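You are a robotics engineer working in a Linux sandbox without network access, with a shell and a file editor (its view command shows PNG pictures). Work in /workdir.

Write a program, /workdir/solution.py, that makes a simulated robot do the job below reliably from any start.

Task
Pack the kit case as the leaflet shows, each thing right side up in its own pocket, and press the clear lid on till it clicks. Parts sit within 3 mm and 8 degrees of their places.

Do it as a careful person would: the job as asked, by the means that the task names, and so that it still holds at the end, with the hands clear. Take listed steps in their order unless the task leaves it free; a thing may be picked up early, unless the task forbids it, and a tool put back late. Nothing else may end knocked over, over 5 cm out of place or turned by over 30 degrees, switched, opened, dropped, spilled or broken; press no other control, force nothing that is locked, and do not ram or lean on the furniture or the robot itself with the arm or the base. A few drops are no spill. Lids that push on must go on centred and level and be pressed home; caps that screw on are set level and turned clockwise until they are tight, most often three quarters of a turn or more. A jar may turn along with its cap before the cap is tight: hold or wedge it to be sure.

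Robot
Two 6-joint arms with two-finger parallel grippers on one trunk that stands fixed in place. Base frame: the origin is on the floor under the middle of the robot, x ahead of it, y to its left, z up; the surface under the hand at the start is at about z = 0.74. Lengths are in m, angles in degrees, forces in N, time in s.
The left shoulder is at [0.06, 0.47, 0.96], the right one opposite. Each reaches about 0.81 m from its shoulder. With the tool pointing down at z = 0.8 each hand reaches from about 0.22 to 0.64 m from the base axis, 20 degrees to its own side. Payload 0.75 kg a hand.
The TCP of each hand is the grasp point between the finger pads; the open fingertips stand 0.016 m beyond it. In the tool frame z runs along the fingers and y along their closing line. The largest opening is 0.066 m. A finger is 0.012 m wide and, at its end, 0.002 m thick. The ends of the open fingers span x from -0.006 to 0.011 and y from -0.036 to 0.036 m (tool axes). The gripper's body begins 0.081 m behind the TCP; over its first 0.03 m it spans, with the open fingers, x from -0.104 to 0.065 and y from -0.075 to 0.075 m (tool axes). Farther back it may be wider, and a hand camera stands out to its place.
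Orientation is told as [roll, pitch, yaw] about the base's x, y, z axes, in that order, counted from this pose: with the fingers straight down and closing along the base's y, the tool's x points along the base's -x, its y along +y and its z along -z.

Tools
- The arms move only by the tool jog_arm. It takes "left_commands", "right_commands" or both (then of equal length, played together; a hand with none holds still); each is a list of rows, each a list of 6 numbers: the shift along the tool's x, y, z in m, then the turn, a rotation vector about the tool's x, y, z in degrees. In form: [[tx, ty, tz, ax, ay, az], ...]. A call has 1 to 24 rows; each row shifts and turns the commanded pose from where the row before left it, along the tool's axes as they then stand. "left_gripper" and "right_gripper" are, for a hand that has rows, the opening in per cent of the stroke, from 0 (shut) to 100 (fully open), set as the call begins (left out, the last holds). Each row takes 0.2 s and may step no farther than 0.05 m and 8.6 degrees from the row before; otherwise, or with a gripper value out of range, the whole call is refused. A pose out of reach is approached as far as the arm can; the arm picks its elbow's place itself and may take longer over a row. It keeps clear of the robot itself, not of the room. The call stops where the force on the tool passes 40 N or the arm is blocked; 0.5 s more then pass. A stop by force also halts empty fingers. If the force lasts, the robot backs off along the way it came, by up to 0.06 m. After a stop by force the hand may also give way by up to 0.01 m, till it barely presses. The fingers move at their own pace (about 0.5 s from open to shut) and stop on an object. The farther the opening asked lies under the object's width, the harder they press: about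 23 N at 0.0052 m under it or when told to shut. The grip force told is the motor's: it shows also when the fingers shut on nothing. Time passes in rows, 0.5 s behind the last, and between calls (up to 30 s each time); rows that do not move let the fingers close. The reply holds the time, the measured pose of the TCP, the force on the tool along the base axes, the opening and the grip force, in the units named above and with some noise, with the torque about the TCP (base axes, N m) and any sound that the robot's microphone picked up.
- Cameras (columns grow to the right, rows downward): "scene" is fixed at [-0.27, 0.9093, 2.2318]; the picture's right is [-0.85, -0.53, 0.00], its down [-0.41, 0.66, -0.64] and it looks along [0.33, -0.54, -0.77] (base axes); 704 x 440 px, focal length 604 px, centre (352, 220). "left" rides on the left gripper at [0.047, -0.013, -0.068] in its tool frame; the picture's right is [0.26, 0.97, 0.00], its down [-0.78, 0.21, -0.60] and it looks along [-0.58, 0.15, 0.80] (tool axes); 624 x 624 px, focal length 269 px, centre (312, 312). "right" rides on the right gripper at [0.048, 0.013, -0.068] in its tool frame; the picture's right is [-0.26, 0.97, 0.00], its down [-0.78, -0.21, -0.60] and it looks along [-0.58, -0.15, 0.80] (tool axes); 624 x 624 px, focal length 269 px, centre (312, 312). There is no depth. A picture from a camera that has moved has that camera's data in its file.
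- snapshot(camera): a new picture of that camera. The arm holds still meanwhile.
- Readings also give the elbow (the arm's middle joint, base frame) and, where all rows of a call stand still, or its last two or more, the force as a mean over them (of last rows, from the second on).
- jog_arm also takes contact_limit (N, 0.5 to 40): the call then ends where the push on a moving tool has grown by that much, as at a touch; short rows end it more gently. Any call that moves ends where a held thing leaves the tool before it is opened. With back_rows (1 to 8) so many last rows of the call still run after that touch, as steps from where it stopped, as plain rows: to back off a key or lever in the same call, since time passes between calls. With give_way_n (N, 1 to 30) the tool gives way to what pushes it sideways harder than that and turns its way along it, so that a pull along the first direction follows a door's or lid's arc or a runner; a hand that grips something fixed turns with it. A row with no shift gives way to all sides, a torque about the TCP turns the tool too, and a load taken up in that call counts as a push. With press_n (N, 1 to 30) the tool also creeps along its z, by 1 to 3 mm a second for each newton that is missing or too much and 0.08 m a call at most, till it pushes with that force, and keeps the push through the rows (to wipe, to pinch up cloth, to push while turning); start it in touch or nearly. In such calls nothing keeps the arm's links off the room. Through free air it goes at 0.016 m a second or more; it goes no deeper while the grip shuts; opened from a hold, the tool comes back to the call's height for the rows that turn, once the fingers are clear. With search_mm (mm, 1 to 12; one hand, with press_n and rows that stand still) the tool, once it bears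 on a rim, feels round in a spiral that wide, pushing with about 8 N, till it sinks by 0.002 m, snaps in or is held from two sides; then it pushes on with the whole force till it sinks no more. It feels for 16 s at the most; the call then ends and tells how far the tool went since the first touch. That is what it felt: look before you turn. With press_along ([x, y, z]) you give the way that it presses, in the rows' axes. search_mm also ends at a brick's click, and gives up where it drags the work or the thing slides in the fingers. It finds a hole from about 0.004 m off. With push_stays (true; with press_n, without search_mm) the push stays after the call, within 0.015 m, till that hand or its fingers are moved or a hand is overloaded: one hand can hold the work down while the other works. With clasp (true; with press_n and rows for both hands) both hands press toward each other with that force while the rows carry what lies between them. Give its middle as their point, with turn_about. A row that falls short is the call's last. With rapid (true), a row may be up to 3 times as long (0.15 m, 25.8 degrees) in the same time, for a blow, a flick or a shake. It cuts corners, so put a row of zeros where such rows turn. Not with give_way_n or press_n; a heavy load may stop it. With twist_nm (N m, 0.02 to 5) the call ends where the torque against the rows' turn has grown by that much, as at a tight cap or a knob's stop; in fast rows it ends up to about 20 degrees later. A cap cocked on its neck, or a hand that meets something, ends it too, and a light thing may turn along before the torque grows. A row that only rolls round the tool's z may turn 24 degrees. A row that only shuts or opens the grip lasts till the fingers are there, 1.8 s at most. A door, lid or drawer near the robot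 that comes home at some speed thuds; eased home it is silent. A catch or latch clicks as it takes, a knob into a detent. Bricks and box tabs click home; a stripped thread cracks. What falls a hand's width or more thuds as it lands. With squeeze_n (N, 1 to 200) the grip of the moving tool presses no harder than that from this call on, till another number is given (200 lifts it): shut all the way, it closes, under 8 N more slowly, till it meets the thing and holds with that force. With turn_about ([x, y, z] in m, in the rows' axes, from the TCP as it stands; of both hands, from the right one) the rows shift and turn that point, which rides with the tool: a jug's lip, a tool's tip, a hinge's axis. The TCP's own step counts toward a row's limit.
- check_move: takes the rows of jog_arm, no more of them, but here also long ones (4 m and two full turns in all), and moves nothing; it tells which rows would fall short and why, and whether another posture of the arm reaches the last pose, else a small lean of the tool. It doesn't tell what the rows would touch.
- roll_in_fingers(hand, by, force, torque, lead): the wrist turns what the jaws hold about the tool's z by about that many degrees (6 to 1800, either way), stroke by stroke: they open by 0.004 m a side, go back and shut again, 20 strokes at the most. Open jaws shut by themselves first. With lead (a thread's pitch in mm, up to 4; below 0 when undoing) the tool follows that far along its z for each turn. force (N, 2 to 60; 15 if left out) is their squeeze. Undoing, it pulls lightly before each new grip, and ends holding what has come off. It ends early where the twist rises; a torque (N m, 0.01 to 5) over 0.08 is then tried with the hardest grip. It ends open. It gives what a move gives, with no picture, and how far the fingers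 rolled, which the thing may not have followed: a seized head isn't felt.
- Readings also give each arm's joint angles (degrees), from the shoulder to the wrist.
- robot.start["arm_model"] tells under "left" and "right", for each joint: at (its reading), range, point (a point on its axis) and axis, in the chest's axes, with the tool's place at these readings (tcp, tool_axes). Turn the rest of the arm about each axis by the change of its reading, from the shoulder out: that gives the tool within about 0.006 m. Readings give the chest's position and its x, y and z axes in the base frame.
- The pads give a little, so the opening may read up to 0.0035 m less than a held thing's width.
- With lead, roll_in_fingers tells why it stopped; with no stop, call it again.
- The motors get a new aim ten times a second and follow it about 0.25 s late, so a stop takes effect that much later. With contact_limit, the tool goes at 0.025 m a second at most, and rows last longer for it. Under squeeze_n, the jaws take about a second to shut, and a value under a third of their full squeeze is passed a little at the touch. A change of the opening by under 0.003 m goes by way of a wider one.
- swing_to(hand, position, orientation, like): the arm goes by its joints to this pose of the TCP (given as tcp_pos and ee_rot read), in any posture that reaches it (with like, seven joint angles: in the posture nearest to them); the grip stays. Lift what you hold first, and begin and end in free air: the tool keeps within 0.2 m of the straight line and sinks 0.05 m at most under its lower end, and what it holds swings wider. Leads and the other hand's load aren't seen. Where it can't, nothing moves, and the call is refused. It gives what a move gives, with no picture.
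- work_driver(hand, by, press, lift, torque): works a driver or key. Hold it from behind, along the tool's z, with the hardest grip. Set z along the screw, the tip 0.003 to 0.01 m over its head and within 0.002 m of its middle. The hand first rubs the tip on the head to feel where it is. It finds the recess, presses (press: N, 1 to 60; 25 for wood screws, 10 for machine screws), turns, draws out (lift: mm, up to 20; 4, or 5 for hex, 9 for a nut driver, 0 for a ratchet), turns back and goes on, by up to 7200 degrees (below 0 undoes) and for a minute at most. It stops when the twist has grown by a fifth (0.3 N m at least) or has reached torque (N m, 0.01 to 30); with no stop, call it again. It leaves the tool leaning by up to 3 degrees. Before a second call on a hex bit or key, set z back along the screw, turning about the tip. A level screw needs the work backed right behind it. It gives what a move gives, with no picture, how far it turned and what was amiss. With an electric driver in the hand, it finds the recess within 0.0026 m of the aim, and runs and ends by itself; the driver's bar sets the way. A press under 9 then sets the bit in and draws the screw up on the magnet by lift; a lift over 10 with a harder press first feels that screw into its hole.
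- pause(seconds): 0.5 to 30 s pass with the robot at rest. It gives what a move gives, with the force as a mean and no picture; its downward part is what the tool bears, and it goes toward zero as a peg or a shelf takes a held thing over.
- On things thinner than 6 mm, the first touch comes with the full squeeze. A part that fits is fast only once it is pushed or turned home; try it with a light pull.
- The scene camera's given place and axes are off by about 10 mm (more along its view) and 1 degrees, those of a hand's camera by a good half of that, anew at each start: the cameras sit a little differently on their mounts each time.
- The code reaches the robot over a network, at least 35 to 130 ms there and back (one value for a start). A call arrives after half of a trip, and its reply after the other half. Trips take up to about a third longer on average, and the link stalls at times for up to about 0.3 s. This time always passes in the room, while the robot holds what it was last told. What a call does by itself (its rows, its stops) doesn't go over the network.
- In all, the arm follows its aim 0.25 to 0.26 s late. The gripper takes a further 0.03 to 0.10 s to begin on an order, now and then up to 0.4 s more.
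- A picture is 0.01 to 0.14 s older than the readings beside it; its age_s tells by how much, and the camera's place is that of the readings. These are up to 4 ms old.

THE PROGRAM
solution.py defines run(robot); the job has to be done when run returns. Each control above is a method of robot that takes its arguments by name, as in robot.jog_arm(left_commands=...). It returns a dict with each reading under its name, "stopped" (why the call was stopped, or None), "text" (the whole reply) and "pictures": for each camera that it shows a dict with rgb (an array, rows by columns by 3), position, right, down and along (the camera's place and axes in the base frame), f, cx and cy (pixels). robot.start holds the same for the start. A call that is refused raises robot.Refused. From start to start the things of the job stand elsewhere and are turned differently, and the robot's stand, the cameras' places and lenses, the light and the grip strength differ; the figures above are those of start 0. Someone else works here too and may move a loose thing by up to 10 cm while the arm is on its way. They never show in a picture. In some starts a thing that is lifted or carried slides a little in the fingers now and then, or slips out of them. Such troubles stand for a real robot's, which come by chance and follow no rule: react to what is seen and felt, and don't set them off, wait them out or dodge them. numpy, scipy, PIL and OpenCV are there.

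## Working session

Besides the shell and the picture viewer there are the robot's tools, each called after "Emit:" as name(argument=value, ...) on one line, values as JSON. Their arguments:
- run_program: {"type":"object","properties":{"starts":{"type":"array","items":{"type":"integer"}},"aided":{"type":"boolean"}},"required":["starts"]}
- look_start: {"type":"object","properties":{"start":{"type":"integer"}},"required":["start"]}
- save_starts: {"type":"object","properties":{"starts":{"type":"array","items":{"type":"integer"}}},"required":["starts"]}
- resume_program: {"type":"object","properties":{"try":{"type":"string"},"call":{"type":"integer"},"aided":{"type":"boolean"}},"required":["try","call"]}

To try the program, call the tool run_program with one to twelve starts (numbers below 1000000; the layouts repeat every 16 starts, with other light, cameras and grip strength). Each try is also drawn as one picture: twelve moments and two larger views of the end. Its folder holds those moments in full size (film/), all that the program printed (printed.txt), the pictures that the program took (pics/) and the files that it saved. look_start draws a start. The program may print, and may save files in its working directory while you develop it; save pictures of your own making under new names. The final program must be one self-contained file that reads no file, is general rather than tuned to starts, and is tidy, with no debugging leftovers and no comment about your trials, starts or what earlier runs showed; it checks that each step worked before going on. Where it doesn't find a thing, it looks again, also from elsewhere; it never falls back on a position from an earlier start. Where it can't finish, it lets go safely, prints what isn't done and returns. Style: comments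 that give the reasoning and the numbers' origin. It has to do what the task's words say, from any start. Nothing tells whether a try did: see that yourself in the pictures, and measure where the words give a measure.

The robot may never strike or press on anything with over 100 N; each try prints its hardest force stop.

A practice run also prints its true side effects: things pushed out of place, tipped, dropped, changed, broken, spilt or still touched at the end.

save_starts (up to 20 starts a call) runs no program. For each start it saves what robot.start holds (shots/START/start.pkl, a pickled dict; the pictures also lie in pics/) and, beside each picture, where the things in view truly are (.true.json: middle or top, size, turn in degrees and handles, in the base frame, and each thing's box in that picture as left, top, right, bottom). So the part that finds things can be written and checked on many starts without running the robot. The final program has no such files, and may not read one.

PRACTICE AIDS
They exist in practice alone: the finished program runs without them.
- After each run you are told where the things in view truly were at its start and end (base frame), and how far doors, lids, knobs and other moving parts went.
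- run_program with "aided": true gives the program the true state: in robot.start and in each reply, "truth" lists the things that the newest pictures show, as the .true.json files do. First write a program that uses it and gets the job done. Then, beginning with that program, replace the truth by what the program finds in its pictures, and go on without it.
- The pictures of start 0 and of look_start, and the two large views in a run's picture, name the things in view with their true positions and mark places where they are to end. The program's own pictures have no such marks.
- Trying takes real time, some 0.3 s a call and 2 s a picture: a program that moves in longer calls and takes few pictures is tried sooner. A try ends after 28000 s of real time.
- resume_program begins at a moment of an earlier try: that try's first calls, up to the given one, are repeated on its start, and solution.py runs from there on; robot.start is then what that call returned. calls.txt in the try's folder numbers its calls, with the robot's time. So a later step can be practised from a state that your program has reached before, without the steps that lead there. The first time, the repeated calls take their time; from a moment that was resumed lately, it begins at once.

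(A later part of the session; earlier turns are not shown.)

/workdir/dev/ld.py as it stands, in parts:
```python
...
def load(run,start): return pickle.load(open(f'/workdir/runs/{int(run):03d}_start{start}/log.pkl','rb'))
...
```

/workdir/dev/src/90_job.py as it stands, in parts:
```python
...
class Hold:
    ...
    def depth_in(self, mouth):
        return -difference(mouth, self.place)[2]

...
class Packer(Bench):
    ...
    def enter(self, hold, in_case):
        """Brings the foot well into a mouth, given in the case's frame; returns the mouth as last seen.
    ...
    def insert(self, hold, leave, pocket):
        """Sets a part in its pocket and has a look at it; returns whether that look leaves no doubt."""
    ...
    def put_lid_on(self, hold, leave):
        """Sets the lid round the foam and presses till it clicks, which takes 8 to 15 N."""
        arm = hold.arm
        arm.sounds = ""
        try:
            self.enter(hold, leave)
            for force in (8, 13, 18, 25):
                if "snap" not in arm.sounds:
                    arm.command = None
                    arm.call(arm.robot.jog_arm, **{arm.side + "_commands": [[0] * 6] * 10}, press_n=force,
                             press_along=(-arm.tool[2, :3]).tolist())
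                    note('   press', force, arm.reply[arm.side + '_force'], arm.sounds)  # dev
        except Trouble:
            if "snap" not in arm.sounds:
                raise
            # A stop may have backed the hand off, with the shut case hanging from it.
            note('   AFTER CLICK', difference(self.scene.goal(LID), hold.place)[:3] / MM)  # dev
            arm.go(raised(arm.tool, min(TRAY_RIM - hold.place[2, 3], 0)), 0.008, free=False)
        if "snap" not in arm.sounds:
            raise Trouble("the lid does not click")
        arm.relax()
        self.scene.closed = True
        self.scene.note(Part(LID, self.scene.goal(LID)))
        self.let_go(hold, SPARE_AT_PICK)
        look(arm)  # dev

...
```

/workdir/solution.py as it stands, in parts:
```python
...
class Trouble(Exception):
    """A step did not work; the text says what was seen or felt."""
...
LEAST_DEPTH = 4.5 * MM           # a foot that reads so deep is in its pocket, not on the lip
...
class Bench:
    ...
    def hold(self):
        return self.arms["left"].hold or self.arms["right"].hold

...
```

```bash
cd /workdir/runs; echo 2010; sed -n 295,385p 048_start2010/notes.txt | cut -c1-200; echo 2015; sed -n 332,365p 048_start2015/notes.txt | cut -c1-200
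```

```text
2010
   sight 168 50 0.64 [0.5 0.2 -1.7] [-0.0 0.0 0.0]
   sight 169 94 0.61 [-0.3 0.1 0.9] [0.0 0.0 0.0]
   off [0.7 -0.1 -0.6] held 170 35 0.38 [0.3 1.0 -0.0] [-0.0 0.1 0.0] gap 14.70
   move 0.30 False J [-60.5 50.9 62.0 0.8 59.2 1.1]
   hand 171 35 0.03 [0.0 0.0 0.0 0.0] | 0.29 [0.3 -0.0 -1.5 -0.5] gap 14.70
   SLID
   case 171 71 0.74 [-0.9 -0.6 0.9] [-0.1 0.2 0.1]
   hand 172 15 0.89 [-0.0 -0.0 -0.0 0.1] | 0.89 [-0.0 -0.0 -0.2 0.3] gap 14.70
   case 172 116 0.87 [-0.3 -0.3 2.7] [-0.2 0.4 -0.0]
   line [0.4 1.1 0.0] 2.62
   line [0.1 0.3 0.0] 2.44
   sink [-2.4 0.2 -4.8] [3.3, -6.1, -1.3] inside 7.50
   bear 0 [-0.7 0.0 -5.1] [-2.7, 5.0, 9.2]
   bear 1 [-0.5 0.1 -5.1] [-7.1, 12.6, 9.1]
   bear 2 [0.6 0.1 -5.2] [-8.3, 15.3, 7.6]
   bear 3 [0.6 -0.1 -5.3] [-4.5, 7.9, 12.1]
   hand 173 36 0.24 [0.2 0.1 0.1 0.2] | 0.65 [-0.6 -0.0 -4.0 6.2] gap 14.70
   SLID
   case 173 67 0.88 [0.1 -0.1 2.7] [-0.2 0.4 -0.0]
   hand 174 16 0.33 [0.0 0.1 0.0 0.0] | 0.68 [0.0 -0.0 3.1 -3.8] gap 14.70
   SLID
   case 174 111 0.90 [-0.0 -0.1 2.8] [-0.2 0.4 -0.0]
   line [-0.8 -1.2 0.0] 7.03
   line [-0.1 1.4 0.0] 7.49
   line [-0.0 -0.9 0.0] 7.23
   sink [-0.6 -0.6 -1.8] [-0.8, 1.7, -1.1] inside 7.50
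   bear 0 [-0.7 0.2 -6.4] [-7.0, 10.8, 4.7]
   bear 1 [0.2 0.2 -6.1] [1.5, -3.8, 11.4]
   bear 2 [0.2 0.3 -6.5] [-8.8, 14.5, 6.9]
   bear 3 [0.2 0.1 -6.6] [-5.4, 10.4, 14.0]
   hand 175 36 0.17 [0.2 0.0 0.2 0.3] | 0.59 [-0.8 0.0 -2.5 5.0] gap 14.70
   SLID
   case 175 71 0.87 [0.1 0.4 2.4] [-0.2 0.4 0.0]
   hand 176 17 0.38 [0.0 -0.0 0.0 0.0] | 0.64 [-0.1 -0.0 3.1 -3.9] gap 14.70
   SLID
   case 176 112 0.87 [0.2 0.2 1.2] [-0.2 0.2 -0.0]
   line [-0.6 -3.5 0.0] 8.26
   line [0.4 -1.2 0.0] 8.44
   line [-0.5 0.1 0.0] 8.75
   sink [2.2 0.4 -2.8] [2.3, -2.8, -1.3] inside 7.50
   bear 0 [1.6 -0.2 -4.1] [-8.8, 16.2, 8.6]
   bear 1 [3.8 0.0 -5.0] [-0.8, 1.2, 7.7]
   bear 2 [4.0 -0.0 -5.3] [-6.5, 12.0, 7.8]
   bear 3 [4.0 0.1 -5.5] [-3.6, 6.8, 13.2]
   hand 177 36 0.14 [-0.0 0.2 0.0 -0.0] | 0.51 [-2.8 0.0 -2.4 9.9] gap 14.70
   SLID
   case 177 80 0.83 [-0.4 -0.2 2.3] [-0.3 0.4 0.0]
   hand 178 17 0.37 [-0.0 0.2 0.0 -0.0] | 0.80 [-0.7 0.0 4.2 -5.5] gap 14.70
   SLID
   case 178 145 0.88 [0.1 0.1 1.5] [-0.2 0.2 -0.0]
   line [-0.5 0.1 0.0] 7.62
   sink [-3.0 -0.4 -2.6] [-3.6, 3.7, -2.1] inside 7.50
   bear 0 [-1.4 0.1 -2.7] [-9.5, 14.6, 9.1]
   bear 1 [-1.0 0.1 -2.8] [0.9, -2.1, 11.1]
   bear 2 [-1.3 -0.1 -3.0] [-5.4, 8.9, 8.6]
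   bear 3 [-1.3 -0.2 -3.2] [-6.4, 12.1, 13.4]
   hand 179 38 0.33 [0.1 -0.2 0.1 0.1] | 0.52 [-1.0 -0.0 -0.3 3.1] gap 14.70
   case 179 105 0.80 [-0.0 -0.5 1.1] [-0.2 0.1 -0.0]
   hand 180 15 0.64 [0.0 0.0 0.1 0.1] | 0.81 [-0.3 0.0 -0.5 2.3] gap 14.70
   case 180 136 0.81 [0.3 0.6 0.4] [-0.3 0.3 0.3]
   line [1.4 -2.3 0.0] 3.53
   line [0.4 -0.5 0.0] 4.22
   sink [-0.2 1.0 -2.1] [-0.7, 3.5, -0.3] inside 7.50
   bear 0 [0.1 1.0 -2.4] [-8.1, 14.6, 7.1]
   bear 1 [0.2 1.0 -2.5] [-4.8, 9.1, 9.8]
   bear 2 [-0.1 1.2 -2.6] [-5.7, 9.5, 9.0]
   bear 3 [1.4 1.2 -3.4] [-5.0, 8.0, 12.4]
   hand 181 35 0.19 [0.3 0.2 0.4 0.3] | 0.47 [-3.2 -0.0 1.5 5.7] gap 14.70
   SLID
   case 181 95 0.77 [0.1 -0.1 1.1] [-0.1 0.2 -0.2]
   hand 182 16 0.78 [0.1 -0.3 -0.0 0.1] | 0.78 [0.9 -0.0 -0.6 -0.3] gap 14.70
   case 182 126 0.77 [0.1 0.1 0.9] [-0.1 -0.1 -0.0]
   line [-0.6 -1.8 0.0] 3.95
   line [-0.3 -1.0 0.0] 5.41
   line [0.4 0.3 0.0] 5.84
   sink [0.9 -1.8 -0.8] [1.4, -1.5, -0.2] inside 7.50
   bear 0 [0.9 -1.9 -1.0] [-9.0, 15.0, 8.3]
   bear 1 [1.0 -1.9 -1.0] [-4.7, 9.4, 10.3]
   bear 2 [1.5 -1.5 -1.4] [-4.4, 10.4, 6.4]
   bear 3 [2.1 -1.2 -2.1] [2.5, -0.3, 13.3]
TROUBLE the tenting leg does not go in 
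   park 4.24 [300.0 30.0]
   hand 183 37 0.62 [-0.4 -0.3 -0.2 0.3] | 0.76 [-0.9 -0.1 -1.6 11.3] gap 14.70
   spot 183 24 1.00
   down [0.3 0.8 -0.0] [0.1 -0.1 -0.1]
find_case 2270 0.82
   pocket ball seat True 0.52 0.52 0.58 0.58 [0.1 0.1 1.3]
   pocket tenting leg False 0.03 -0.00 0.17 0.16 [0.8 0.0 7.3]
   stock []
tenting leg left tilt -5 lean 0 cost 0.45  [549.9 234.6] t 787.80
   sight 200 54 0.70 [-0.9 0.3 -1.5] [0.0 0.0 -0.0]
2015
   sight 167 66 0.80 [-0.2 -0.1 1.1] [-0.0 -0.0 -0.0]
   sight 168 135 0.81 [-0.1 -0.3 0.3] [-0.0 -0.0 -0.0]
   off [0.9 0.8 -0.5] held 169 47 0.73 [-0.5 -0.2 -0.2] [0.2 -0.2 0.0] gap 14.40
   move 1.59 False J [-59.1 55.0 56.5 -12.7 52.1 40.2]
   hand 170 46 0.91 [-0.2 -0.1 -0.1 -0.3] | 0.92 [-0.2 -0.1 0.1 -0.5] gap 14.40
   case 170 48 0.87 [-0.9 0.4 0.9] [-0.1 0.1 0.1]
   hand 171 25 0.73 [-0.2 -0.1 -0.1 -0.2] | 0.75 [-0.1 -0.0 0.1 -0.8] gap 14.40
   case 171 51 0.64 [-1.0 0.1 1.4] [-0.2 0.1 0.6]
   line [-1.1 -0.2 0.0] 3.92
   line [0.5 0.1 0.0] 4.45
   sink [-0.2 -0.6 -1.6] [-0.1, 0.2, -0.3] inside 7.50
   bear 0 [-1.1 -0.1 -6.7] [-1.3, 1.8, 3.6]
   bear 1 [-1.4 -0.1 -11.8] [2.5, -4.3, 4.8]
   hand 172 18 0.92 [-0.1 -0.1 -0.1 -0.2] | 0.92 [0.2 -0.0 -0.2 -0.8] gap 14.40
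   ATTEMPT tenting leg 0 1 11.38
   deep [-0.9 0.4 -11.4] 11.00
   eased 1.38 [-1.0 0.6 -8.3]
   spare 14.00
   case 173 13 0.46 [6.0 -0.9 -0.1] [0.0 0.0 0.9]
   check 173 39 0.13 0.13 [-1.2 0.4 -0.0] [-0.0 -0.1 0.0]
TROUBLE the tenting leg does not seem to sit in its pocket 
find_case 1247 0.37
find_case again 9 2422 0.72
   stock []
lid right tilt 0 lean 0 cost 0.66  [555.8 -434.7] t 750.50
   sight 190 230 0.92 [0.1 -0.7 0.2] [0.0 -0.0 0.1]
   sight 191 400 0.90 [-0.1 0.1 -0.1] [0.0 0.0 0.0]
   off [-1.2 0.7 -1.1] held 192 152 0.78 [0.2 1.2 0.2] [0.1 -0.0 -0.3] gap 15.50
   move 0.28 False J [45.7 41.6 73.1 1.9 67.0 -43.3]
   hand 193 152 0.88 [0.1 0.1 0.1 -0.1] | 0.88 [0.1 0.1 0.1 -0.1] gap 15.50
   case 193 350 0.63 [0.6 -0.1 0.4] [-0.0 0.3 -0.0]
   hand 194 101 0.84 [0.1 0.1 0.1 -0.1] | 0.84 [0.2 0.1 0.1 -0.1] gap 15.50
   case 194 624 0.61 [-0.0 0.0 0.3] [0.1 0.5 0.0]
   line [0.1 -1.6 -0.5] 3.11
```

```bash
cd /workdir; cat dev/src/20_arm.py | sed -n 1,176p; grep -n "press_n" runs/048_start2014/calls.txt | head -3 | cut -c1-200; cat dev/calls.sh
```

```text
# ---------------------------------------------------------------- moving an arm
# A joint sticks until its command leads it by more than its friction, and gravity shifts that dead
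# band. Measured by moving to and fro all over the table, in degrees: the band's half width, and
# what each metre of the arm's weighted lever adds to that width and to the band's middle.

FRICTION = np.array([0.16, 0.55, 0.6, 0.14, 0.24, 0.2]) * DEG
FRICTION_PER_LEVER = np.array([0, 0.85, 0, 0, 0, 0]) * DEG
SAG_PER_LEVER = np.array([0, -1.9, -0.8, -4.0, -2.2, 0]) * DEG
STILL = 0.03 * DEG  # Less than the readings resolve: such a joint is left stuck.
ROW_SHIFT, ROW_TURN, CALL_ROWS = 0.048, 8.3 * DEG, 24  # just inside what jog_arm takes


def read_tool(side, reply):
    rotation = Rotation.from_euler("xyz", reply[side + "_ee_rot"], degrees=True).as_matrix()
    return pose(reply[side + "_tcp_pos"], rotation @ FINGERS_DOWN)


def read_camera(picture):
    axes = np.array([picture["right"], picture["down"], picture["along"]]).T
    return pose(picture["position"], Rotation.from_matrix(axes).as_matrix())


class Arm:
    """One arm, told where to go in true world poses.

    The truth differs from the readings by an offset in each joint, a small move of the arm's
    base and one of the camera on its mount: 18 numbers, which calibration fills in.
    """

    def __init__(self, robot, side):
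        self.robot, self.side, self.reply = robot, side, robot.start
        self.read_mount = inverse(read_tool(side, robot.start)) @ read_camera(robot.start["pictures"][side])
        self.errors = np.zeros(18)
        self.mat_colour = None    # the table's mat in this hand's camera
        self.hold = None          # what the fingers hold
        self.sounds = ""          # all that was heard during this arm's calls
        self.command = None       # the pose that the next row starts from; None after a stop
        self.bias = np.zeros(6)   # what the friction model lacks at present, learnt move by move
        self.stretch = 35 * DEG   # an elbow that is straighter than this is awkward

    def true_pose(self, q, errors=None):
        errors = self.errors if errors is None else errors
        return self._base(errors) @ forward(self.side, q + errors[:6])

    def camera_pose(self, q, errors=None):
        errors = self.errors if errors is None else errors
        return self.true_pose(q, errors) @ self.read_mount @ small_move(errors[12:])

    def joints_for(self, tool):
        return backward(self.side, inverse(self._base(self.errors)) @ tool) - self.errors[:6]

    def _base(self, errors):
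        return pose(SHOULDER[self.side]) @ small_move(errors[6:12]) @ pose(-SHOULDER[self.side])

    @property
    def joints(self):
        return backward(self.side, read_tool(self.side, self.reply))

    @property
    def tool(self):
        return self.true_pose(self.joints)

    @property
    def gap(self):
        return self.reply[self.side + "_finger_gap"]

    def dead_band(self, q):
        """The middle and the half width of the range of leads at which the joints stay stuck."""
        tool, axes, points = chain(self.side, q)
        shoulder, elbow, wrist = points[1], points[2], points[3]
        masses = ((1, 0.6, (shoulder + elbow) / 2), (2, 0.6, (elbow + wrist) / 2),
                  (5, 1.0, (wrist + tool[:3, 3]) / 2))
        lever = sum(mass * -np.cross(axes, centre - points)[:, 2] * (np.arange(6) <= last)
                    for last, mass, centre in masses)
        return SAG_PER_LEVER * lever + self.bias, FRICTION + FRICTION_PER_LEVER * np.abs(lever)

    def call(self, control, **arguments):
        try:
            self.reply = control(**arguments)
        except self.robot.Refused as refusal:
            raise Trouble(f"the {self.side} arm refused: {refusal}") from None
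        self.sounds += str(self.reply.get("heard", ""))
        if self.reply["stopped"] or "out of reach" in self.reply["text"]:
            self.command = None
            note('   STOP', self.reply['stopped'], self.reply['text'].split('chest axes')[-1][60:400], self.reply['text'].split('time:')[0][:200])  # dev
        if "force" in (self.reply["stopped"] or ""):
            self.stretch += 5 * DEG  # far out, the joints' friction alone reads as up to 40 N
        if self.reply["stopped"]:
            raise Trouble(f"the {self.side} arm {self.reply['stopped']}")

    def anchor(self):
        """Rows are relative; swing_to sets a known command, here one that holds the arm still."""
        self.bias = np.zeros(6)
        q = self.joints
        target = forward(self.side, np.clip(q + self.dead_band(q)[0], JOINTS_LOW - 2 * DEG, JOINTS_HIGH))
        angles = Rotation.from_matrix(target[:3, :3] @ FINGERS_DOWN).as_euler("xyz", degrees=True)
        try:
            self.call(self.robot.swing_to, hand=self.side, position=target[:3, 3].tolist(), orientation=angles.tolist())
            self.command = target
        except Trouble:
            note('   ANCHOR FAILED')  # dev
            self.command = read_tool(self.side, self.reply)  # near enough: the next move's error is learnt

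    def send(self, commands, gap=None, **options):
        """Plays joint commands, one a row, as far as they are in reach."""
        rows = []
        for q in commands:
            target = forward(self.side, q)
            step = difference(self.command, target)
            count = int(max(np.linalg.norm(step[:3]) / ROW_SHIFT, np.linalg.norm(step[3:]) / ROW_TURN)) + 1
            part = turn(step[3:] / count)
            shift = step[:3] / count
            for _ in range(count):
                rows.append(np.r_[shift, step[3:] / count / DEG].tolist())
                shift = part.T @ shift
            self.command = target
        if gap is not None:
            options[self.side + "_gripper"] = float(np.clip(100 * gap / FULL_GAP, 0, 100))
        for first in range(0, len(rows), CALL_ROWS):
            if self.command is not None:
                self.call(self.robot.jog_arm, **{self.side + "_commands": rows[first:first + CALL_ROWS]}, **options)

    def follow(self, path, gap=None, free=True, **options):
        """Leads each joint along the path by the edge of its dead band, then eases it to the middle.

        A joint that need not move keeps its command. In free air, what is left of the error
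        teaches the bias.
        """
        if self.command is None:
            self.anchor()
        at, way, kept, commands = self.joints, np.zeros(6), backward(self.side, self.command), []
        for q in path:
            moving = np.abs(q - at) > STILL
            way, at = np.where(moving, np.sign(q - at), way), np.where(moving, q, at)
            middle, width = self.dead_band(q)
            commands.append(np.where(way == 0, kept, q + middle + way * width))
        self.send(commands + [commands[-1], commands[-1] - way * width], gap, **options)
        if free and self.command is not None:
            self.bias += 0.5 * np.clip(path[-1] - self.joints, -0.6 * DEG, 0.6 * DEG) * (way != 0)

    def straight(self, goal, speed=0.02, start=None):
        """Joint angles along a straight line, speed metres a row, the last row a short one."""
        start = self.tool if start is None else start
        step = difference(start, goal)
        count = int(max(np.linalg.norm(step[:3]) / speed, np.linalg.norm(step[3:]) / (7 * DEG))) + 1
        shares = np.arange(1, count + 1) / count
        if count > 1:
            shares = np.r_[shares[:-1], 1 - 0.25 / count, 1]
        path = self.joints_for(np.array([start @ small_move(step * share) for share in shares]))
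        return list(np.clip(path, JOINTS_LOW - 3 * DEG, JOINTS_HIGH + 0.8 * DEG))

    def go(self, goal, speed=0.02, gap=None, **options):
        self.follow(self.straight(goal, speed), gap, **options)

    def reach(self, goal, within, gap=None):
        """Goes there, and makes up for what friction has left, up to twice."""
        self.go(goal, gap=gap)
        for _ in range(2):
            if np.linalg.norm(self.tool[:3, 3] - goal[:3, 3]) > within:
                self.go(goal)

    def set_gap(self, gap, **options):
        """Works the fingers alone; two still rows and the call's own wait give them their time."""
        if self.command is None:
            self.anchor()
        self.send([backward(self.side, self.command)] * 2, gap, **options)

    def relax(self):
        """Takes all push out of the joints, where they stand."""
        q = self.joints
        if self.command is None:
            self.anchor()
        else:
            self.send([q + self.dead_band(q)[0]])
awk -v a=$2 -v b=$3 '$1>=a && $1<=b' /workdir/runs/$1/calls.txt | awk '{printf "%s:%s%s ", $1, int($2), substr($4,1,1)} END{print ""}' | fold -w 200
```

```bash
cd /workdir; grep -h "ATTEMPT lid" runs/*/notes.txt | awk '{print $NF}' | sort -n | tr '\n' ' '; echo; grep -l "lid does not click" runs/*/notes.txt runs/*/printed.txt
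```

```text
-0.70 0 1 1 3.52 5.30 5.83 5.93 6.30 6.91 6.98 7.00 7.07 7.08 7.08 7.15 7.29 7.32 7.37 7.38 7.47 7.49 7.57 7.58 7.59 7.59 7.60 7.69 7.91 8.11 8.13 8.18 8.18 8.19 8.30 8.30 8.31 8.34 8.35 8.39 8.47 8.50 8.51 8.57 8.67 8.71 8.72 8.73 8.81 8.89 8.95 9.03 9.38 
runs/048_start2014/notes.txt
runs/048_start2014/printed.txt
```

```bash
cd /workdir; python - <<'E'
import pickle,numpy as np
np.set_printoptions(precision=2,suppress=True,linewidth=200)
L=pickle.load(open('runs/048_start2014/log.pkl','rb'))
for i in (188,189,190,191):
    v=L['views'][i]; print(i,v['tag'],v['time'],np.degrees(v['joints']))
for m in L['moves']:
    if 700<m['time']<760: print(m['by'],round(m['time'],1),np.degrees(m['q0']),np.degrees(m['want']),np.degrees(m['got']),m['force'])
E
cat dev/t64.py; sed -n 1,3p runs/048_start2014/calls.txt; awk '$2>735 && $2<770' runs/048_start2014/calls.txt | cut -c1-160
```

```text
188 bring 770.3 [ 47.24  53.74  41.57   4.39  76.08 -46.47]
189 enter 773.4 [ 46.98  55.83  43.79   5.1   71.22 -46.93]
190 enter 777.5 [ 46.89  57.21  41.39   5.1   73.42 -47.3 ]
191 bring 795.5 [ 33.29  19.41 111.35 -10.8   39.25  35.73]
lower_in 701.3 [-49.01  46.65  70.83   2.8   64.17  30.17] [-49.01  46.25  70.83   2.8   64.17  30.17] [-49.02  46.52  70.65   2.77  64.25  30.17] [-5.0, 4.1, -2.6]
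let_go 704.3 [-49.03  46.55  70.57   2.77  64.32  30.17] [-49.05  42.16  68.55   2.77  70.72  30.15] [-49.01  42.35  68.38   2.63  70.48  30.32] [9.3, -10.4, -0.5]
survey 706.7 [-49.01  42.35  68.38   2.63  70.48  30.32] [-31.89  53.28  30.14  -7.15  80.17  29.  ] [-32.2   52.49  31.21  -7.2   79.72  28.6 ] [-15.6, 9.1, -5.3]
survey 709.0 [-32.2   52.49  31.21  -7.2   79.72  28.6 ] [-24.06  55.82  24.14  13.15 112.3   40.03] [-24.29  57.3   20.86  13.17 113.9   40.27] [13.3, -5.8, 3.0]
survey 711.0 [-24.29  57.3   20.86  13.17 113.9   40.27] [-12.46  53.76  29.05  19.2  110.4   51.92] [-12.36  54.07  28.88  19.08 110.39  51.85] [0.1, 1.1, -2.0]
survey 713.6 [-12.36  54.07  28.88  19.08 110.39  51.85] [  3.99  44.53  47.61  10.55 112.44  16.18] [  3.89  44.37  48.36  10.4  111.92  15.88] [-4.1, -0.2, -3.6]
survey 717.1 [  3.89  44.37  48.36  10.4  111.92  15.88] [-40.02  34.05  66.69  -5.96 103.48 -23.08] [-39.99  34.19  66.39  -5.93 103.65 -23.03] [3.0, -2.8, -2.2]
survey 719.7 [-39.99  34.19  66.39  -5.93 103.65 -23.03] [-36.84  42.47  51.7  -20.35  95.66 -71.23] [-36.83  42.42  51.31 -20.3   95.84 -71.03] [16.8, -12.3, 4.3]
survey 723.5 [-36.83  42.42  51.31 -20.3   95.84 -71.03] [10.16 13.96 98.69  7.19 92.68  7.26] [ 9.93 14.28 98.71  7.05 92.55  7.03] [8.8, 0.5, -0.9]
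survey 725.9 [ 9.93 14.28 98.71  7.05 92.55  7.03] [ -7.93  12.73 100.6   10.05  91.46  13.55] [ -7.66  12.45 101.04  10.01  91.39  13.79] [-5.4, 0.7, -4.1]
rest 728.1 [ -7.66  12.45 101.04  10.01  91.39  13.79] [ 10.28 -21.13 119.07   3.04  82.72   8.72] [  9.76 -21.13 119.41   3.29  82.55   8.24] [1.9, -0.2, -1.4]
survey 732.2 [ -8.91 -21.47 119.85  -2.93  79.88 -11.9 ] [ 35.99  53.25  30.24   6.09  76.84 -28.33] [ 35.76  53.73  29.48   5.98  77.25 -28.61] [19.1, 13.6, 4.0]
survey 734.5 [ 35.76  53.73  29.48   5.98  77.25 -28.61] [ 25.77  52.79  30.11 -14.19 105.4  -51.61] [ 25.52  52.79  29.54 -14.09 105.5  -51.73] [14.3, 6.0, 4.2]
survey 736.9 [ 25.52  52.79  29.54 -14.09 105.5  -51.73] [ 14.72  53.75  29.28 -14.15 112.04 -36.91] [ 14.58  53.87  29.88 -14.15 111.59 -36.84] [3.1, 0.9, -3.2]
survey 738.8 [ 14.58  53.87  29.88 -14.15 111.59 -36.84] [ -1.36  47.69  42.06 -11.53 112.09 -22.97] [ -1.47  47.5   42.52 -11.6  111.85 -23.18] [-7.2, 0.6, -3.0]
survey 742.5 [ -1.47  47.5   42.52 -11.6  111.85 -23.18] [40.52 32.66 69.1   6.59 99.79 19.93] [40.79 32.5  69.28  6.74 99.72 19.86] [-8.1, -5.6, -4.0]
survey 745.3 [40.79 32.5  69.28  6.74 99.72 19.86] [37.08 46.01 45.19 21.3  94.25 72.17] [37.03 46.3  44.43 21.36 94.5  72.28] [14.1, 9.5, 3.0]
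survey 749.0 [37.03 46.3  44.43 21.36 94.5  72.28] [-7.26 16.33 95.53 -5.04 91.35 -6.78] [-7.09 16.28 95.59 -5.05 91.2  -6.73] [4.9, -0.9, -0.5]
survey 751.4 [-7.09 16.28 95.59 -5.05 91.2  -6.73] [  9.69  16.93  94.65  -9.6   90.83 -17.09] [  9.77  16.96  94.53  -9.67  90.91 -16.98] [0.5, -0.2, -2.5]
import sys;sys.path.insert(0,'/workdir/dev')
from ld import *
run=sys.argv[1];ims=[]
for n in sys.argv[2:]:
    f=glob.glob(f'/workdir/runs/{run}/pics/{int(n):03d}_[lr]*.png')[0]
    j=json.load(open(f[:-4]+'.json'));print(n,j['position'],j['along'])
    ims.append(label(cv2.imread(f)[:440,70:554,::-1],n))
sheet(ims,4,size=(360,327))
1 0.8 s swing_to
2 3.4 s jog_arm
3 4.2 s swing_to
513 736.9 s jog_arm
514 737.0 s snapshot
515 738.8 s jog_arm
516 739.1 s snapshot
517 742.5 s jog_arm
518 742.6 s snapshot
519 745.3 s jog_arm
520 745.4 s snapshot
521 749.0 s jog_arm
522 749.1 s snapshot
523 751.4 s jog_arm
524 751.5 s snapshot
525 760.1 s jog_arm
526 760.2 s snapshot
527 761.9 s jog_arm
528 763.1 s jog_arm
529 764.3 s jog_arm
530 764.5 s snapshot
531 765.9 s jog_arm
532 766.0 s snapshot
```

```bash
cd /workdir; grep -n "LEAST_DEPTH" dev/src/*.py | head -4; python - <<'E'
import sys;sys.path.insert(0,'/workdir/dev');from ed import *
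sub('90_job.py',"""            self.enter(hold, leave)
            for force in (8, 13, 18, 25):
""","""            # Only a lid that still hangs round the foam when the arm has come to rest is centred.
            if not any(hold.depth_in(self.enter(hold, leave)) > LEAST_DEPTH for _ in range(3)):
                raise Trouble("the lid does not stay on the case")
            for force in (8, 13, 18, 25):
""")
E
sh dev/final.sh; awk 'length>120 {print FILENAME": "FNR": "length": "$0}' solution.py; python dev/unused.py; grep -n -i -E "note\(|dump|trial|start [0-9]|run [0-9]|debug|pickle|open\(" solution.py
```

```text
dev/src/70_plan.py:11:LEAST_DEPTH = 4.5 * MM           # a foot that reads so deep is in its pocket, not on the lip
dev/src/70_plan.py:111:        costs.append(np.where(short > POCKET_DEPTH - LEAST_DEPTH, np.inf, cost + ROLL_COST * abs(roll)))
dev/src/90_job.py:252:            inside = np.clip(sink_depth(kind, hold.tool_at(in_case)) - MM, LEAST_DEPTH, surely)
dev/src/90_job.py:285:            wanted = max(deepest - MM, LEAST_DEPTH + MM)
2333 solution.py
undefined set()
1216:    def note(self, part):
1229:        self.note(part)
1322:            self.note(Part(LID, levelled(lid.place, TABLE)))
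1828:            self.scene.note(Part(LID, place))
2086:        self.scene.note(Part(kind, round_middle(kind, middle_of(kind, place) + off() * [1, 1, 0], turned)))
2206:        self.scene.note(Part(LID, self.scene.goal(LID)))
```

```bash
cd /workdir; cat dev/src/10_base.py dev/src/30_view.py | grep -v '# dev$'
```

```text
"""Packs the kit case in the leaflet's order and presses its clear lid on.

The pockets leave 0.75 mm a side, while the arms are read some 10 mm and several degrees off.
So each arm is first calibrated against the case, whose pockets make a good target. Then every
part is found, taken, measured in the fingers, lined up over its pocket, set in and checked.
Lengths are in m and angles in radians, unless a comment says otherwise.
"""
from collections import Counter
from functools import lru_cache
from itertools import combinations

import cv2
import numpy as np
from scipy.optimize import least_squares
from scipy.spatial.transform import Rotation

MM = 0.001
DEG = np.pi / 180
TABLE = 0.74  # The world is laid so that the table has this height; calibration takes up the rest.
SIDES = ("left", "right")


class Trouble(Exception):
    """A step did not work; the text says what was seen or felt."""


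SNAGS = (Trouble, ValueError, cv2.error)  # the last two come of pictures that show too little to work on


# ---------------------------------------------------------------- poses

def turn(vector):
    return Rotation.from_rotvec(np.reshape(vector, (-1, 3))).as_matrix().reshape(np.shape(vector) + (3,))


def turn_vector(rotation):
    return Rotation.from_matrix(rotation).as_rotvec()


def about_z(angle):
    return turn(np.multiply.outer(angle, [0, 0, 1.0]))


def about_y(angle):
    return turn(np.multiply.outer(angle, [0, 1.0, 0]))


def pose(position=(0, 0, 0), rotation=np.eye(3)):
    """A 4 x 4 pose, or a stack of them."""
    position = np.asarray(position, float)
    out = np.zeros(np.broadcast_shapes(position.shape[:-1], rotation.shape[:-2]) + (4, 4))
    out[..., :3, :3], out[..., :3, 3], out[..., 3, 3] = rotation, position, 1
    return out


def level_pose(x, y, z, yaw=0.0):
    return pose([x, y, z], about_z(yaw))


def raised(place, height):
    return pose(np.multiply.outer(height, [0, 0, 1.0])) @ place


def inverse(place):
    return np.linalg.inv(place)


def carry(place, points):
    """Points given in a pose's own frame, in the frame that the pose stands in."""
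    return np.asarray(points) @ np.swapaxes(place[..., :3, :3], -1, -2) + place[..., None, :3, 3]


def small_move(six):
    return pose(six[:3], turn(six[3:]))


def difference(a, b):
    """The shift and turn, in a's axes, that lead from pose a to pose b."""
    step = inverse(a) @ b
    return np.r_[step[:3, 3], turn_vector(step[:3, :3])]


def yaw_of(place):
    return np.arctan2(place[1, 0], place[0, 0])


def levelled(place, z):
    return level_pose(*place[:2, 3], z, yaw_of(place))


def lean_of(place):
    return np.arccos(np.clip(place[2, 2], -1, 1))


def grid(*axes):
    """All combinations of shifts along x, y and z, given in mm."""
    return np.stack(np.meshgrid(*axes), -1).reshape(-1, 3) * MM


FINGERS_DOWN = np.diag([-1.0, 1.0, -1.0])


def hand_rotation(heading, tilt):
    """The fingers close along a level line; the camera looks, and the tips lean, toward heading."""
    return about_z(heading) @ about_y(-tilt) @ FINGERS_DOWN


# ---------------------------------------------------------------- the arm's geometry
# Links and joint ranges as robot.start["arm_model"] gives them; the ranges are kept a little
# short, the elbow short of straight (11 degrees) and the wrist's pitch short of its singularity.

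SHOULDER = {"left": np.array([0.06, 0.47, 0.96]), "right": np.array([0.06, -0.47, 0.96])}
UPPER_ARM, FOREARM, HAND = np.array([0.06, 0, 0.3]), 0.3, 0.2
JOINTS_LOW = np.array([-165, -95, 24, -165, 14, -171]) * DEG
JOINTS_HIGH = np.array([165, 69.2, 168, 165, 121, 171]) * DEG


def chain(side, q):
    """The tool's pose, and each joint's axis and a point on it; q may be a stack of postures."""
    swung = about_z(q[..., 0])
    upper = swung @ about_y(q[..., 1])
    fore = upper @ about_y(q[..., 2])
    rolled = fore @ about_z(q[..., 3])
    hand = rolled @ about_y(q[..., 4])
    elbow = SHOULDER[side] + upper @ UPPER_ARM
    wrist = elbow + fore[..., 2] * FOREARM
    axes = np.array([swung[..., 2], swung[..., 1], swung[..., 1], fore[..., 2], rolled[..., 1], hand[..., 2]])
    points = np.array(np.broadcast_arrays(SHOULDER[side], SHOULDER[side], elbow, wrist, wrist, wrist))
    return pose(wrist + hand[..., 2] * HAND, hand @ about_z(q[..., 5])), axes, points


def reach_to(place):
    """The level distance from the nearer shoulder."""
    return min(np.linalg.norm((place[:3, 3] - SHOULDER[side])[:2]) for side in SIDES)


def forward(side, q):
    return chain(side, q)[0]


def backward(side, tool):
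    """Elbow-up joint angles for a tool pose or a stack of them; too far a pose straightens the elbow."""
    wrist = tool[..., :3, 3] - tool[..., :3, 2] * HAND - SHOULDER[side]
    swing = np.arctan2(wrist[..., 1], wrist[..., 0])
    out, up = np.hypot(wrist[..., 0], wrist[..., 1]), wrist[..., 2]
    span, upper = np.hypot(out, up), np.linalg.norm(UPPER_ARM)
    cosine = np.clip((upper ** 2 + span ** 2 - FOREARM ** 2) / (2 * upper * span), -1, 1)
    lean = np.arctan2(out, up) - np.arccos(cosine)
    fore = np.arctan2(out - upper * np.sin(lean), up - upper * np.cos(lean))
    lift = lean - np.arctan2(UPPER_ARM[0], UPPER_ARM[2])
    m = np.swapaxes(about_z(swing) @ about_y(fore), -1, -2) @ tool[..., :3, :3]
    return np.stack([swing, lift, fore - lift, np.arctan2(m[..., 1, 2], m[..., 0, 2]),
                     np.arccos(np.clip(m[..., 2, 2], -1, 1)), np.arctan2(m[..., 2, 1], -m[..., 2, 0])], -1)


# ---------------------------------------------------------------- the gripper's shape
# Measured in its own and the other hand's camera, in tool axes (mm). A finger's sections from tip
# to root: z, x from and to, and how far its inner and outer face lie beyond half the opening.

FINGER = np.array([(16, -2, 8, 0, 2), (-20, -14, 18, 3, 17), (-35, -19, 22, 4.5, 24),
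                   (-53, -26, 28, 6, 28), (-60, -25, 26, 7, 28)]) * MM
BLOCKS = np.array([((-40, 32), (-80, 80), (-105, -75)),      # rail
                   ((-118, -60), (-33, 33), (-142, -93)),    # block on the far side
                   ((43, 67), (-27, 27), (-97, -73)),        # hand camera
                   ((-40, 40), (-40, 40), (-220, -105))]) * MM  # wrist
FULL_GAP = 0.0661


def finger_corners(gap, sign):
    return np.array([(x, sign * (gap / 2 + y), z) for z, x0, x1, y0, y1 in FINGER
                     for x in (x0, x1) for y in (y0, y1)])


def block_points(block):
    """Points round the two faces of a block that lie across the fingers."""
    xs, ys = (np.linspace(low, high, int((high - low) / 0.012) + 2) for low, high in block[:2])
    return [(x, y, z) for z in block[2] for x in xs for y in ys if x in (xs[0], xs[-1]) or y in (ys[0], ys[-1])]


HOUSING = np.vstack([block_points(block) for block in BLOCKS])


@lru_cache
def gripper_points(gap):
    """Points all over the gripper, close enough together that no part fits between them."""
    points = []
    for z in np.r_[16:-20:-4, -20:-61:-8] * MM:
        x0, x1, y0, y1 = (np.interp(-z, -FINGER[:, 0], FINGER[:, k]) for k in range(1, 5))
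        points += [(x, sign * (gap / 2 + y), z) for x in np.linspace(x0, x1, 4)
                   for y in (y0, (y0 + y1) / 2, y1) for sign in (-1, 1)]
    return np.vstack([points, HOUSING])


STAND_FRONT, STAND_TOP = 0.188, 0.912  # where check_move finds the robot's stand, and 12 mm to spare
OUTERMOST = np.vstack([HOUSING[::2]] + [finger_corners(FULL_GAP, sign)[:4] for sign in (-1, 1)])


def leeway(side, q):
    """How far the joints may turn till one ends or the hand meets the stand; below 0 is out of reach."""
    points = carry(forward(side, q), OUTERMOST)
    clear = np.maximum(points[..., 0] - STAND_FRONT, points[..., 2] - STAND_TOP).min(-1)
    return np.minimum(np.minimum(q - JOINTS_LOW, JOINTS_HIGH - q).min(-1), clear / HAND)


# ---------------------------------------------------------------- pictures

def sample(image, pixels):
    """Values of an image at an array of (column, row) places of two or more dimensions."""
    flat = np.ascontiguousarray(pixels, np.float32).reshape(pixels.shape[0], -1, 2)
    values = cv2.remap(image, flat, None, cv2.INTER_LINEAR, borderValue=0)
    return values.reshape(pixels.shape[:-1] + image.shape[2:])


def turned_cells(yaw, cell, size):
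    """Where the cells of a square template lie in a frame that is turned by yaw about its middle."""
    return np.dstack([(np.indices((size, size)).T - (size - 1) / 2) * cell, np.zeros((size, size))]) @ about_z(yaw)


class View:
    """One picture of a hand camera, with the joint angles that it was taken at."""

    def __init__(self, arm, picture, gap):
        self.arm = arm
        self.joints = backward(arm.side, read_camera(picture) @ inverse(arm.read_mount))
        self.rgb = picture["rgb"]
        self.focal = picture["f"]
        self.centre = np.array([picture["cx"], picture["cy"]]) - 0.5  # pixel middles count from 0
        self.gap, self._paints = gap, {}
        self.update()

    def update(self):
        """Takes over the arm's latest calibration, and marks what the fingers hide."""
        self.tool, self.camera = self.arm.true_pose(self.joints), self.arm.camera_pose(self.joints)
        self.open = self.without([carry(self.tool, finger_corners(self.gap, sign)) for sign in (-1, 1)], 6,
                                 np.pad(np.ones(np.subtract(self.rgb.shape[:2], 6), np.uint8), 3))

    def project(self, points):
        """Pixels of world points; those behind the camera land far outside the picture."""
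        local = (points - self.camera[:3, 3]) @ self.camera[:3, :3]
        return local[..., :2] / np.maximum(local[..., 2:], 0.004) * self.focal + self.centre

    def without(self, bodies, border, mask=None):
        """The mask of open pixels, less the convex bodies (sets of world points) and a border."""
        mask = (self.open if mask is None else mask).copy()
        for points in bodies:
            ahead = (points - self.camera[:3, 3]) @ self.camera[:3, 2] > 0.004
            if ahead.sum() > 2:
                hull = cv2.convexHull(np.clip(self.project(points[ahead]), -5000, 5000).round().astype(np.int32))
                cv2.fillConvexPoly(mask, hull, 0)
                cv2.polylines(mask, [hull], True, 0, 2 * border + 1)
        return mask

    def painted(self, paint):
        """1 where the picture has that paint, else 0."""
        if paint not in self._paints:
            balanced = cv2.GaussianBlur(self.rgb * (MAT_TINT / self.arm.mat_colour).astype(np.float32), (3, 3), 0.6)
            hue, saturation, value = cv2.split(cv2.cvtColor(balanced, cv2.COLOR_RGB2HSV))
            self._paints[paint] = np.any([((hue - h0) % 360 <= h1 - h0) & (saturation >= s0) & (saturation <= s1)
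                                          & (value >= v0) & (value <= v1) for (h0, h1), (s0, s1), (v0, v1) in paint], 0)
        return self._paints[paint].astype(np.float32)

    def pick(self, image, points, mask):
        """The image's values at those world points that the mask leaves open."""
        pixels = self.project(points)[None]
        return sample(image, pixels)[sample(mask, pixels) > 0]

    def from_above(self, image, corner, size, cell, height):
        """The image as it lies on a level plane: columns run along x and rows along y from corner."""
        lens = np.array([[self.focal, 0, self.centre[0]], [0, self.focal, self.centre[1]], [0, 0, 1]])
        plane = np.c_[[cell, 0, 0], [0, cell, 0], np.r_[corner, height] - self.camera[:3, 3]]
        mapping = lens @ self.camera[:3, :3].T @ plane
        out = cv2.warpPerspective(image, mapping, size, flags=cv2.INTER_LINEAR | cv2.WARP_INVERSE_MAP)
        ahead = np.add.outer(mapping[2, 1] * np.arange(size[1]), mapping[2, 0] * np.arange(size[0])) + mapping[2, 2]
        out[ahead < 0.02] = 0
        return out


def look(arm):
    return View(arm, arm.robot.snapshot(camera=arm.side)["pictures"][arm.side], arm.gap)


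# ---------------------------------------------------------------- fitting outlines to edges
# An outline is an array with a row for each point: its place and tangent in the thing's own frame,
# and +1 or -1 where the right or left of the tangent (seen from above) must be the brighter, else 0.

COARSE, FINE = (9, 7, 5, 4, 3, 2, 2), (4, 3, 2, 2)  # search widths (pixels) from a rough and from a good guess
# The least contrast that counts as an edge: in general, under the lamps' glare on the lid, and on
# a leg's polished shaft, which mirrors what is round it. The pictures' grain makes about 0.01.
PLAIN, GLARED, MIRRORED = 0.06, 0.04, 0.025


def circle(radius, z, count=32, centre=(0, 0), sign=0):
    angle = np.arange(count) * 2 * np.pi / count
    c, s, one = np.cos(angle), np.sin(angle), np.ones(count)
    return np.c_[centre[0] + radius * c, centre[1] + radius * s, z * one, -s, c, 0 * one, sign * one]


def segment(start, end, count, sign=0):
    """Points along a straight edge, clear of its two corners."""
    start, run = np.asarray(start, float), np.subtract(end, start)
    places = start + np.outer((np.arange(count) + 1) / (count + 1), run)
    return np.c_[places, np.tile(np.r_[run / np.linalg.norm(run), sign], (count, 1))]


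def corners(length, width, z, centre=(0, 0)):
    return np.array([(centre[0] + a * length / 2, centre[1] + b * width / 2, z)
                     for a, b in ((1, -1), (1, 1), (-1, 1), (-1, -1))])


def rectangle(length, width, z, spacing, centre=(0, 0), sign=0):
    points = corners(length, width, z, centre)
    return np.vstack([segment(a, b, max(3, int(np.linalg.norm(b - a) / spacing)), sign)
                      for a, b in zip(points, np.roll(points, -1, 0))])


def moved(place, outline):
    return np.c_[carry(place, outline[:, :3]), outline[:, 3:6] @ place[:3, :3].T, outline[:, 6]]


def find_edges(view, mask, place, outline, reach):
    """Looks reach pixels to either side of each outline point for the best edge.

    Returns for the points in open view: their world places, the image normals, the edges'
    offsets in pixels and their contrast as a share of the brightness there.
    """
    points, tangents = carry(place, outline[:, :3]), outline[:, 3:6] @ place[:3, :3].T
    pixels = view.project(points)
    along = view.project(points + 0.1 * MM * tangents) - pixels
    along /= np.linalg.norm(along, axis=1, keepdims=True) + 1e-12
    normals = np.c_[-along[:, 1], along[:, 0]]
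    seen = sample(mask, pixels[:, None] + normals[:, None] * np.array([-2, 0, 2])[:, None]).min(1) > 0
    points, pixels, along, normals, signs = (a[seen] for a in (points, pixels, along, normals, outline[:, 6]))
    if not seen.any():
        return points, normals, np.zeros(0), np.zeros(0)
    steps = np.arange(-reach - 2, reach + 2.01, 0.5)
    line = pixels[:, None] + normals[:, None] * steps[:, None]
    profile = sum(sample(view.rgb, line + k * along[:, None]).astype(float) for k in (-1, 0, 1)) / 3
    rise = profile[:, 4:] + profile[:, 3:-1] - profile[:, 1:-3] - profile[:, :-4]
    step = np.where(signs[:, None] == 0, np.sqrt((rise ** 2).mean(2)), signs[:, None] * rise.mean(2)) / 2
    step = np.maximum(step, 0) * (sample(mask, line[:, 2:-2]) > 0)
    steps = steps[2:-2]
    peak = (step[:, 1:-1] >= step[:, :-2]) & (step[:, 1:-1] > step[:, 2:])
    best = (step[:, 1:-1] * peak * np.exp(-0.5 * (steps[1:-1] / reach) ** 2)).argmax(1) + 1
    rows = np.arange(len(best))
    before, top, after = (step[rows, best + k] for k in (-1, 0, 1))
    offsets = steps[best] + 0.25 * (after - before) / np.maximum(2 * top - before - after, 1e-6)
    contrast = top * peak[rows, best - 1] / (profile[rows, best + 2].mean(1) + 25)
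    return points, normals, np.clip(offsets, -reach - 1, reach + 1), contrast


class Fit:
    """Moves a thing's pose until its outline lies on the edges in one or more views.

    outline_from(eye) gives the outline as seen from a place in the thing's frame. doubt holds the
    expected error of the first guess, three shifts and three turns in the thing's axes; 0 holds
    one fast. reaches are the search widths in pixels, from coarse to fine.
    """

    def __init__(self, views, masks, outline_from, guess, doubt, reaches, least_contrast=PLAIN):
        self.place = guess
        prior = 1 / np.maximum(doubt, 1e-7) ** 2
        for reach in reaches:
            slopes, offsets, contrast = self._measure(views, masks, outline_from, reach)
            clear = np.clip(contrast / least_contrast - 1, 0, 1)
            so_far, move = difference(guess, self.place), np.zeros(6)
            noise = max(0.4, reach / 4)
            for spread in (2, 1.4, 1, 1):  # ever less patience with edges that belong to other things
                weights = clear / (1 + ((offsets - slopes @ move) / (spread * noise)) ** 2) ** 2 / noise ** 2
                self.information = slopes.T @ (slopes * weights[:, None])
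                move = np.linalg.solve(self.information + np.diag(prior),
                                       slopes.T @ (weights * offsets) - prior * so_far)
            self.place = self.place @ small_move(move)
        self.seen = len(offsets)
        misses = np.abs(offsets - slopes @ move)[contrast > least_contrast]
        self.hits = int((misses < 1.0).sum())
        self.closeness = np.exp(-(misses / 0.8) ** 2).sum() / max(self.seen, 1)
        self.share = self.hits / max(self.seen, 1)

    def _measure(self, views, masks, outline_from, reach):
        found = []
        for view, mask in zip(views, masks):
            outline = outline_from((inverse(self.place) @ view.camera)[:3, 3])
            points, normals, offsets, contrast = find_edges(view, mask, self.place, outline, reach)
            local = (points - view.camera[:3, 3]) @ view.camera[:3, :3]
            pull = np.c_[normals, -(normals * local[:, :2]).sum(1) / local[:, 2]] * view.focal / local[:, 2:]
            pull = pull @ view.camera[:3, :3].T @ self.place[:3, :3]
            found.append((np.c_[pull, np.cross(carry(inverse(self.place), points), pull)], offsets, contrast))
        return (np.concatenate(column) for column in zip(*found))
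```

```bash
cd /workdir; python - <<'E'
import sys;sys.path.insert(0,'/workdir/dev');from ed import *
sub('90_job.py',"""            # Only a lid that still hangs round the foam when the arm has come to rest is centred.
            if not any(hold.depth_in(self.enter(hold, leave)) > LEAST_DEPTH for _ in range(3)):
                raise Trouble("the lid does not stay on the case")
""","""            for _ in range(3):  # it is centred only if it still hangs round the foam when the arm has come to rest
                if hold.depth_in(self.enter(hold, leave)) > LEAST_DEPTH:
                    break
            else:
                raise Trouble("the lid does not stay on the case")
""")
E
sh dev/final.sh; awk 'length>120 {print FILENAME": "FNR": "length": "$0}' solution.py; python dev/unused.py; cp solution.py dev/final_049.py; cp -r dev/src dev/src_v9
```

```text
2335 solution.py
undefined set()
```

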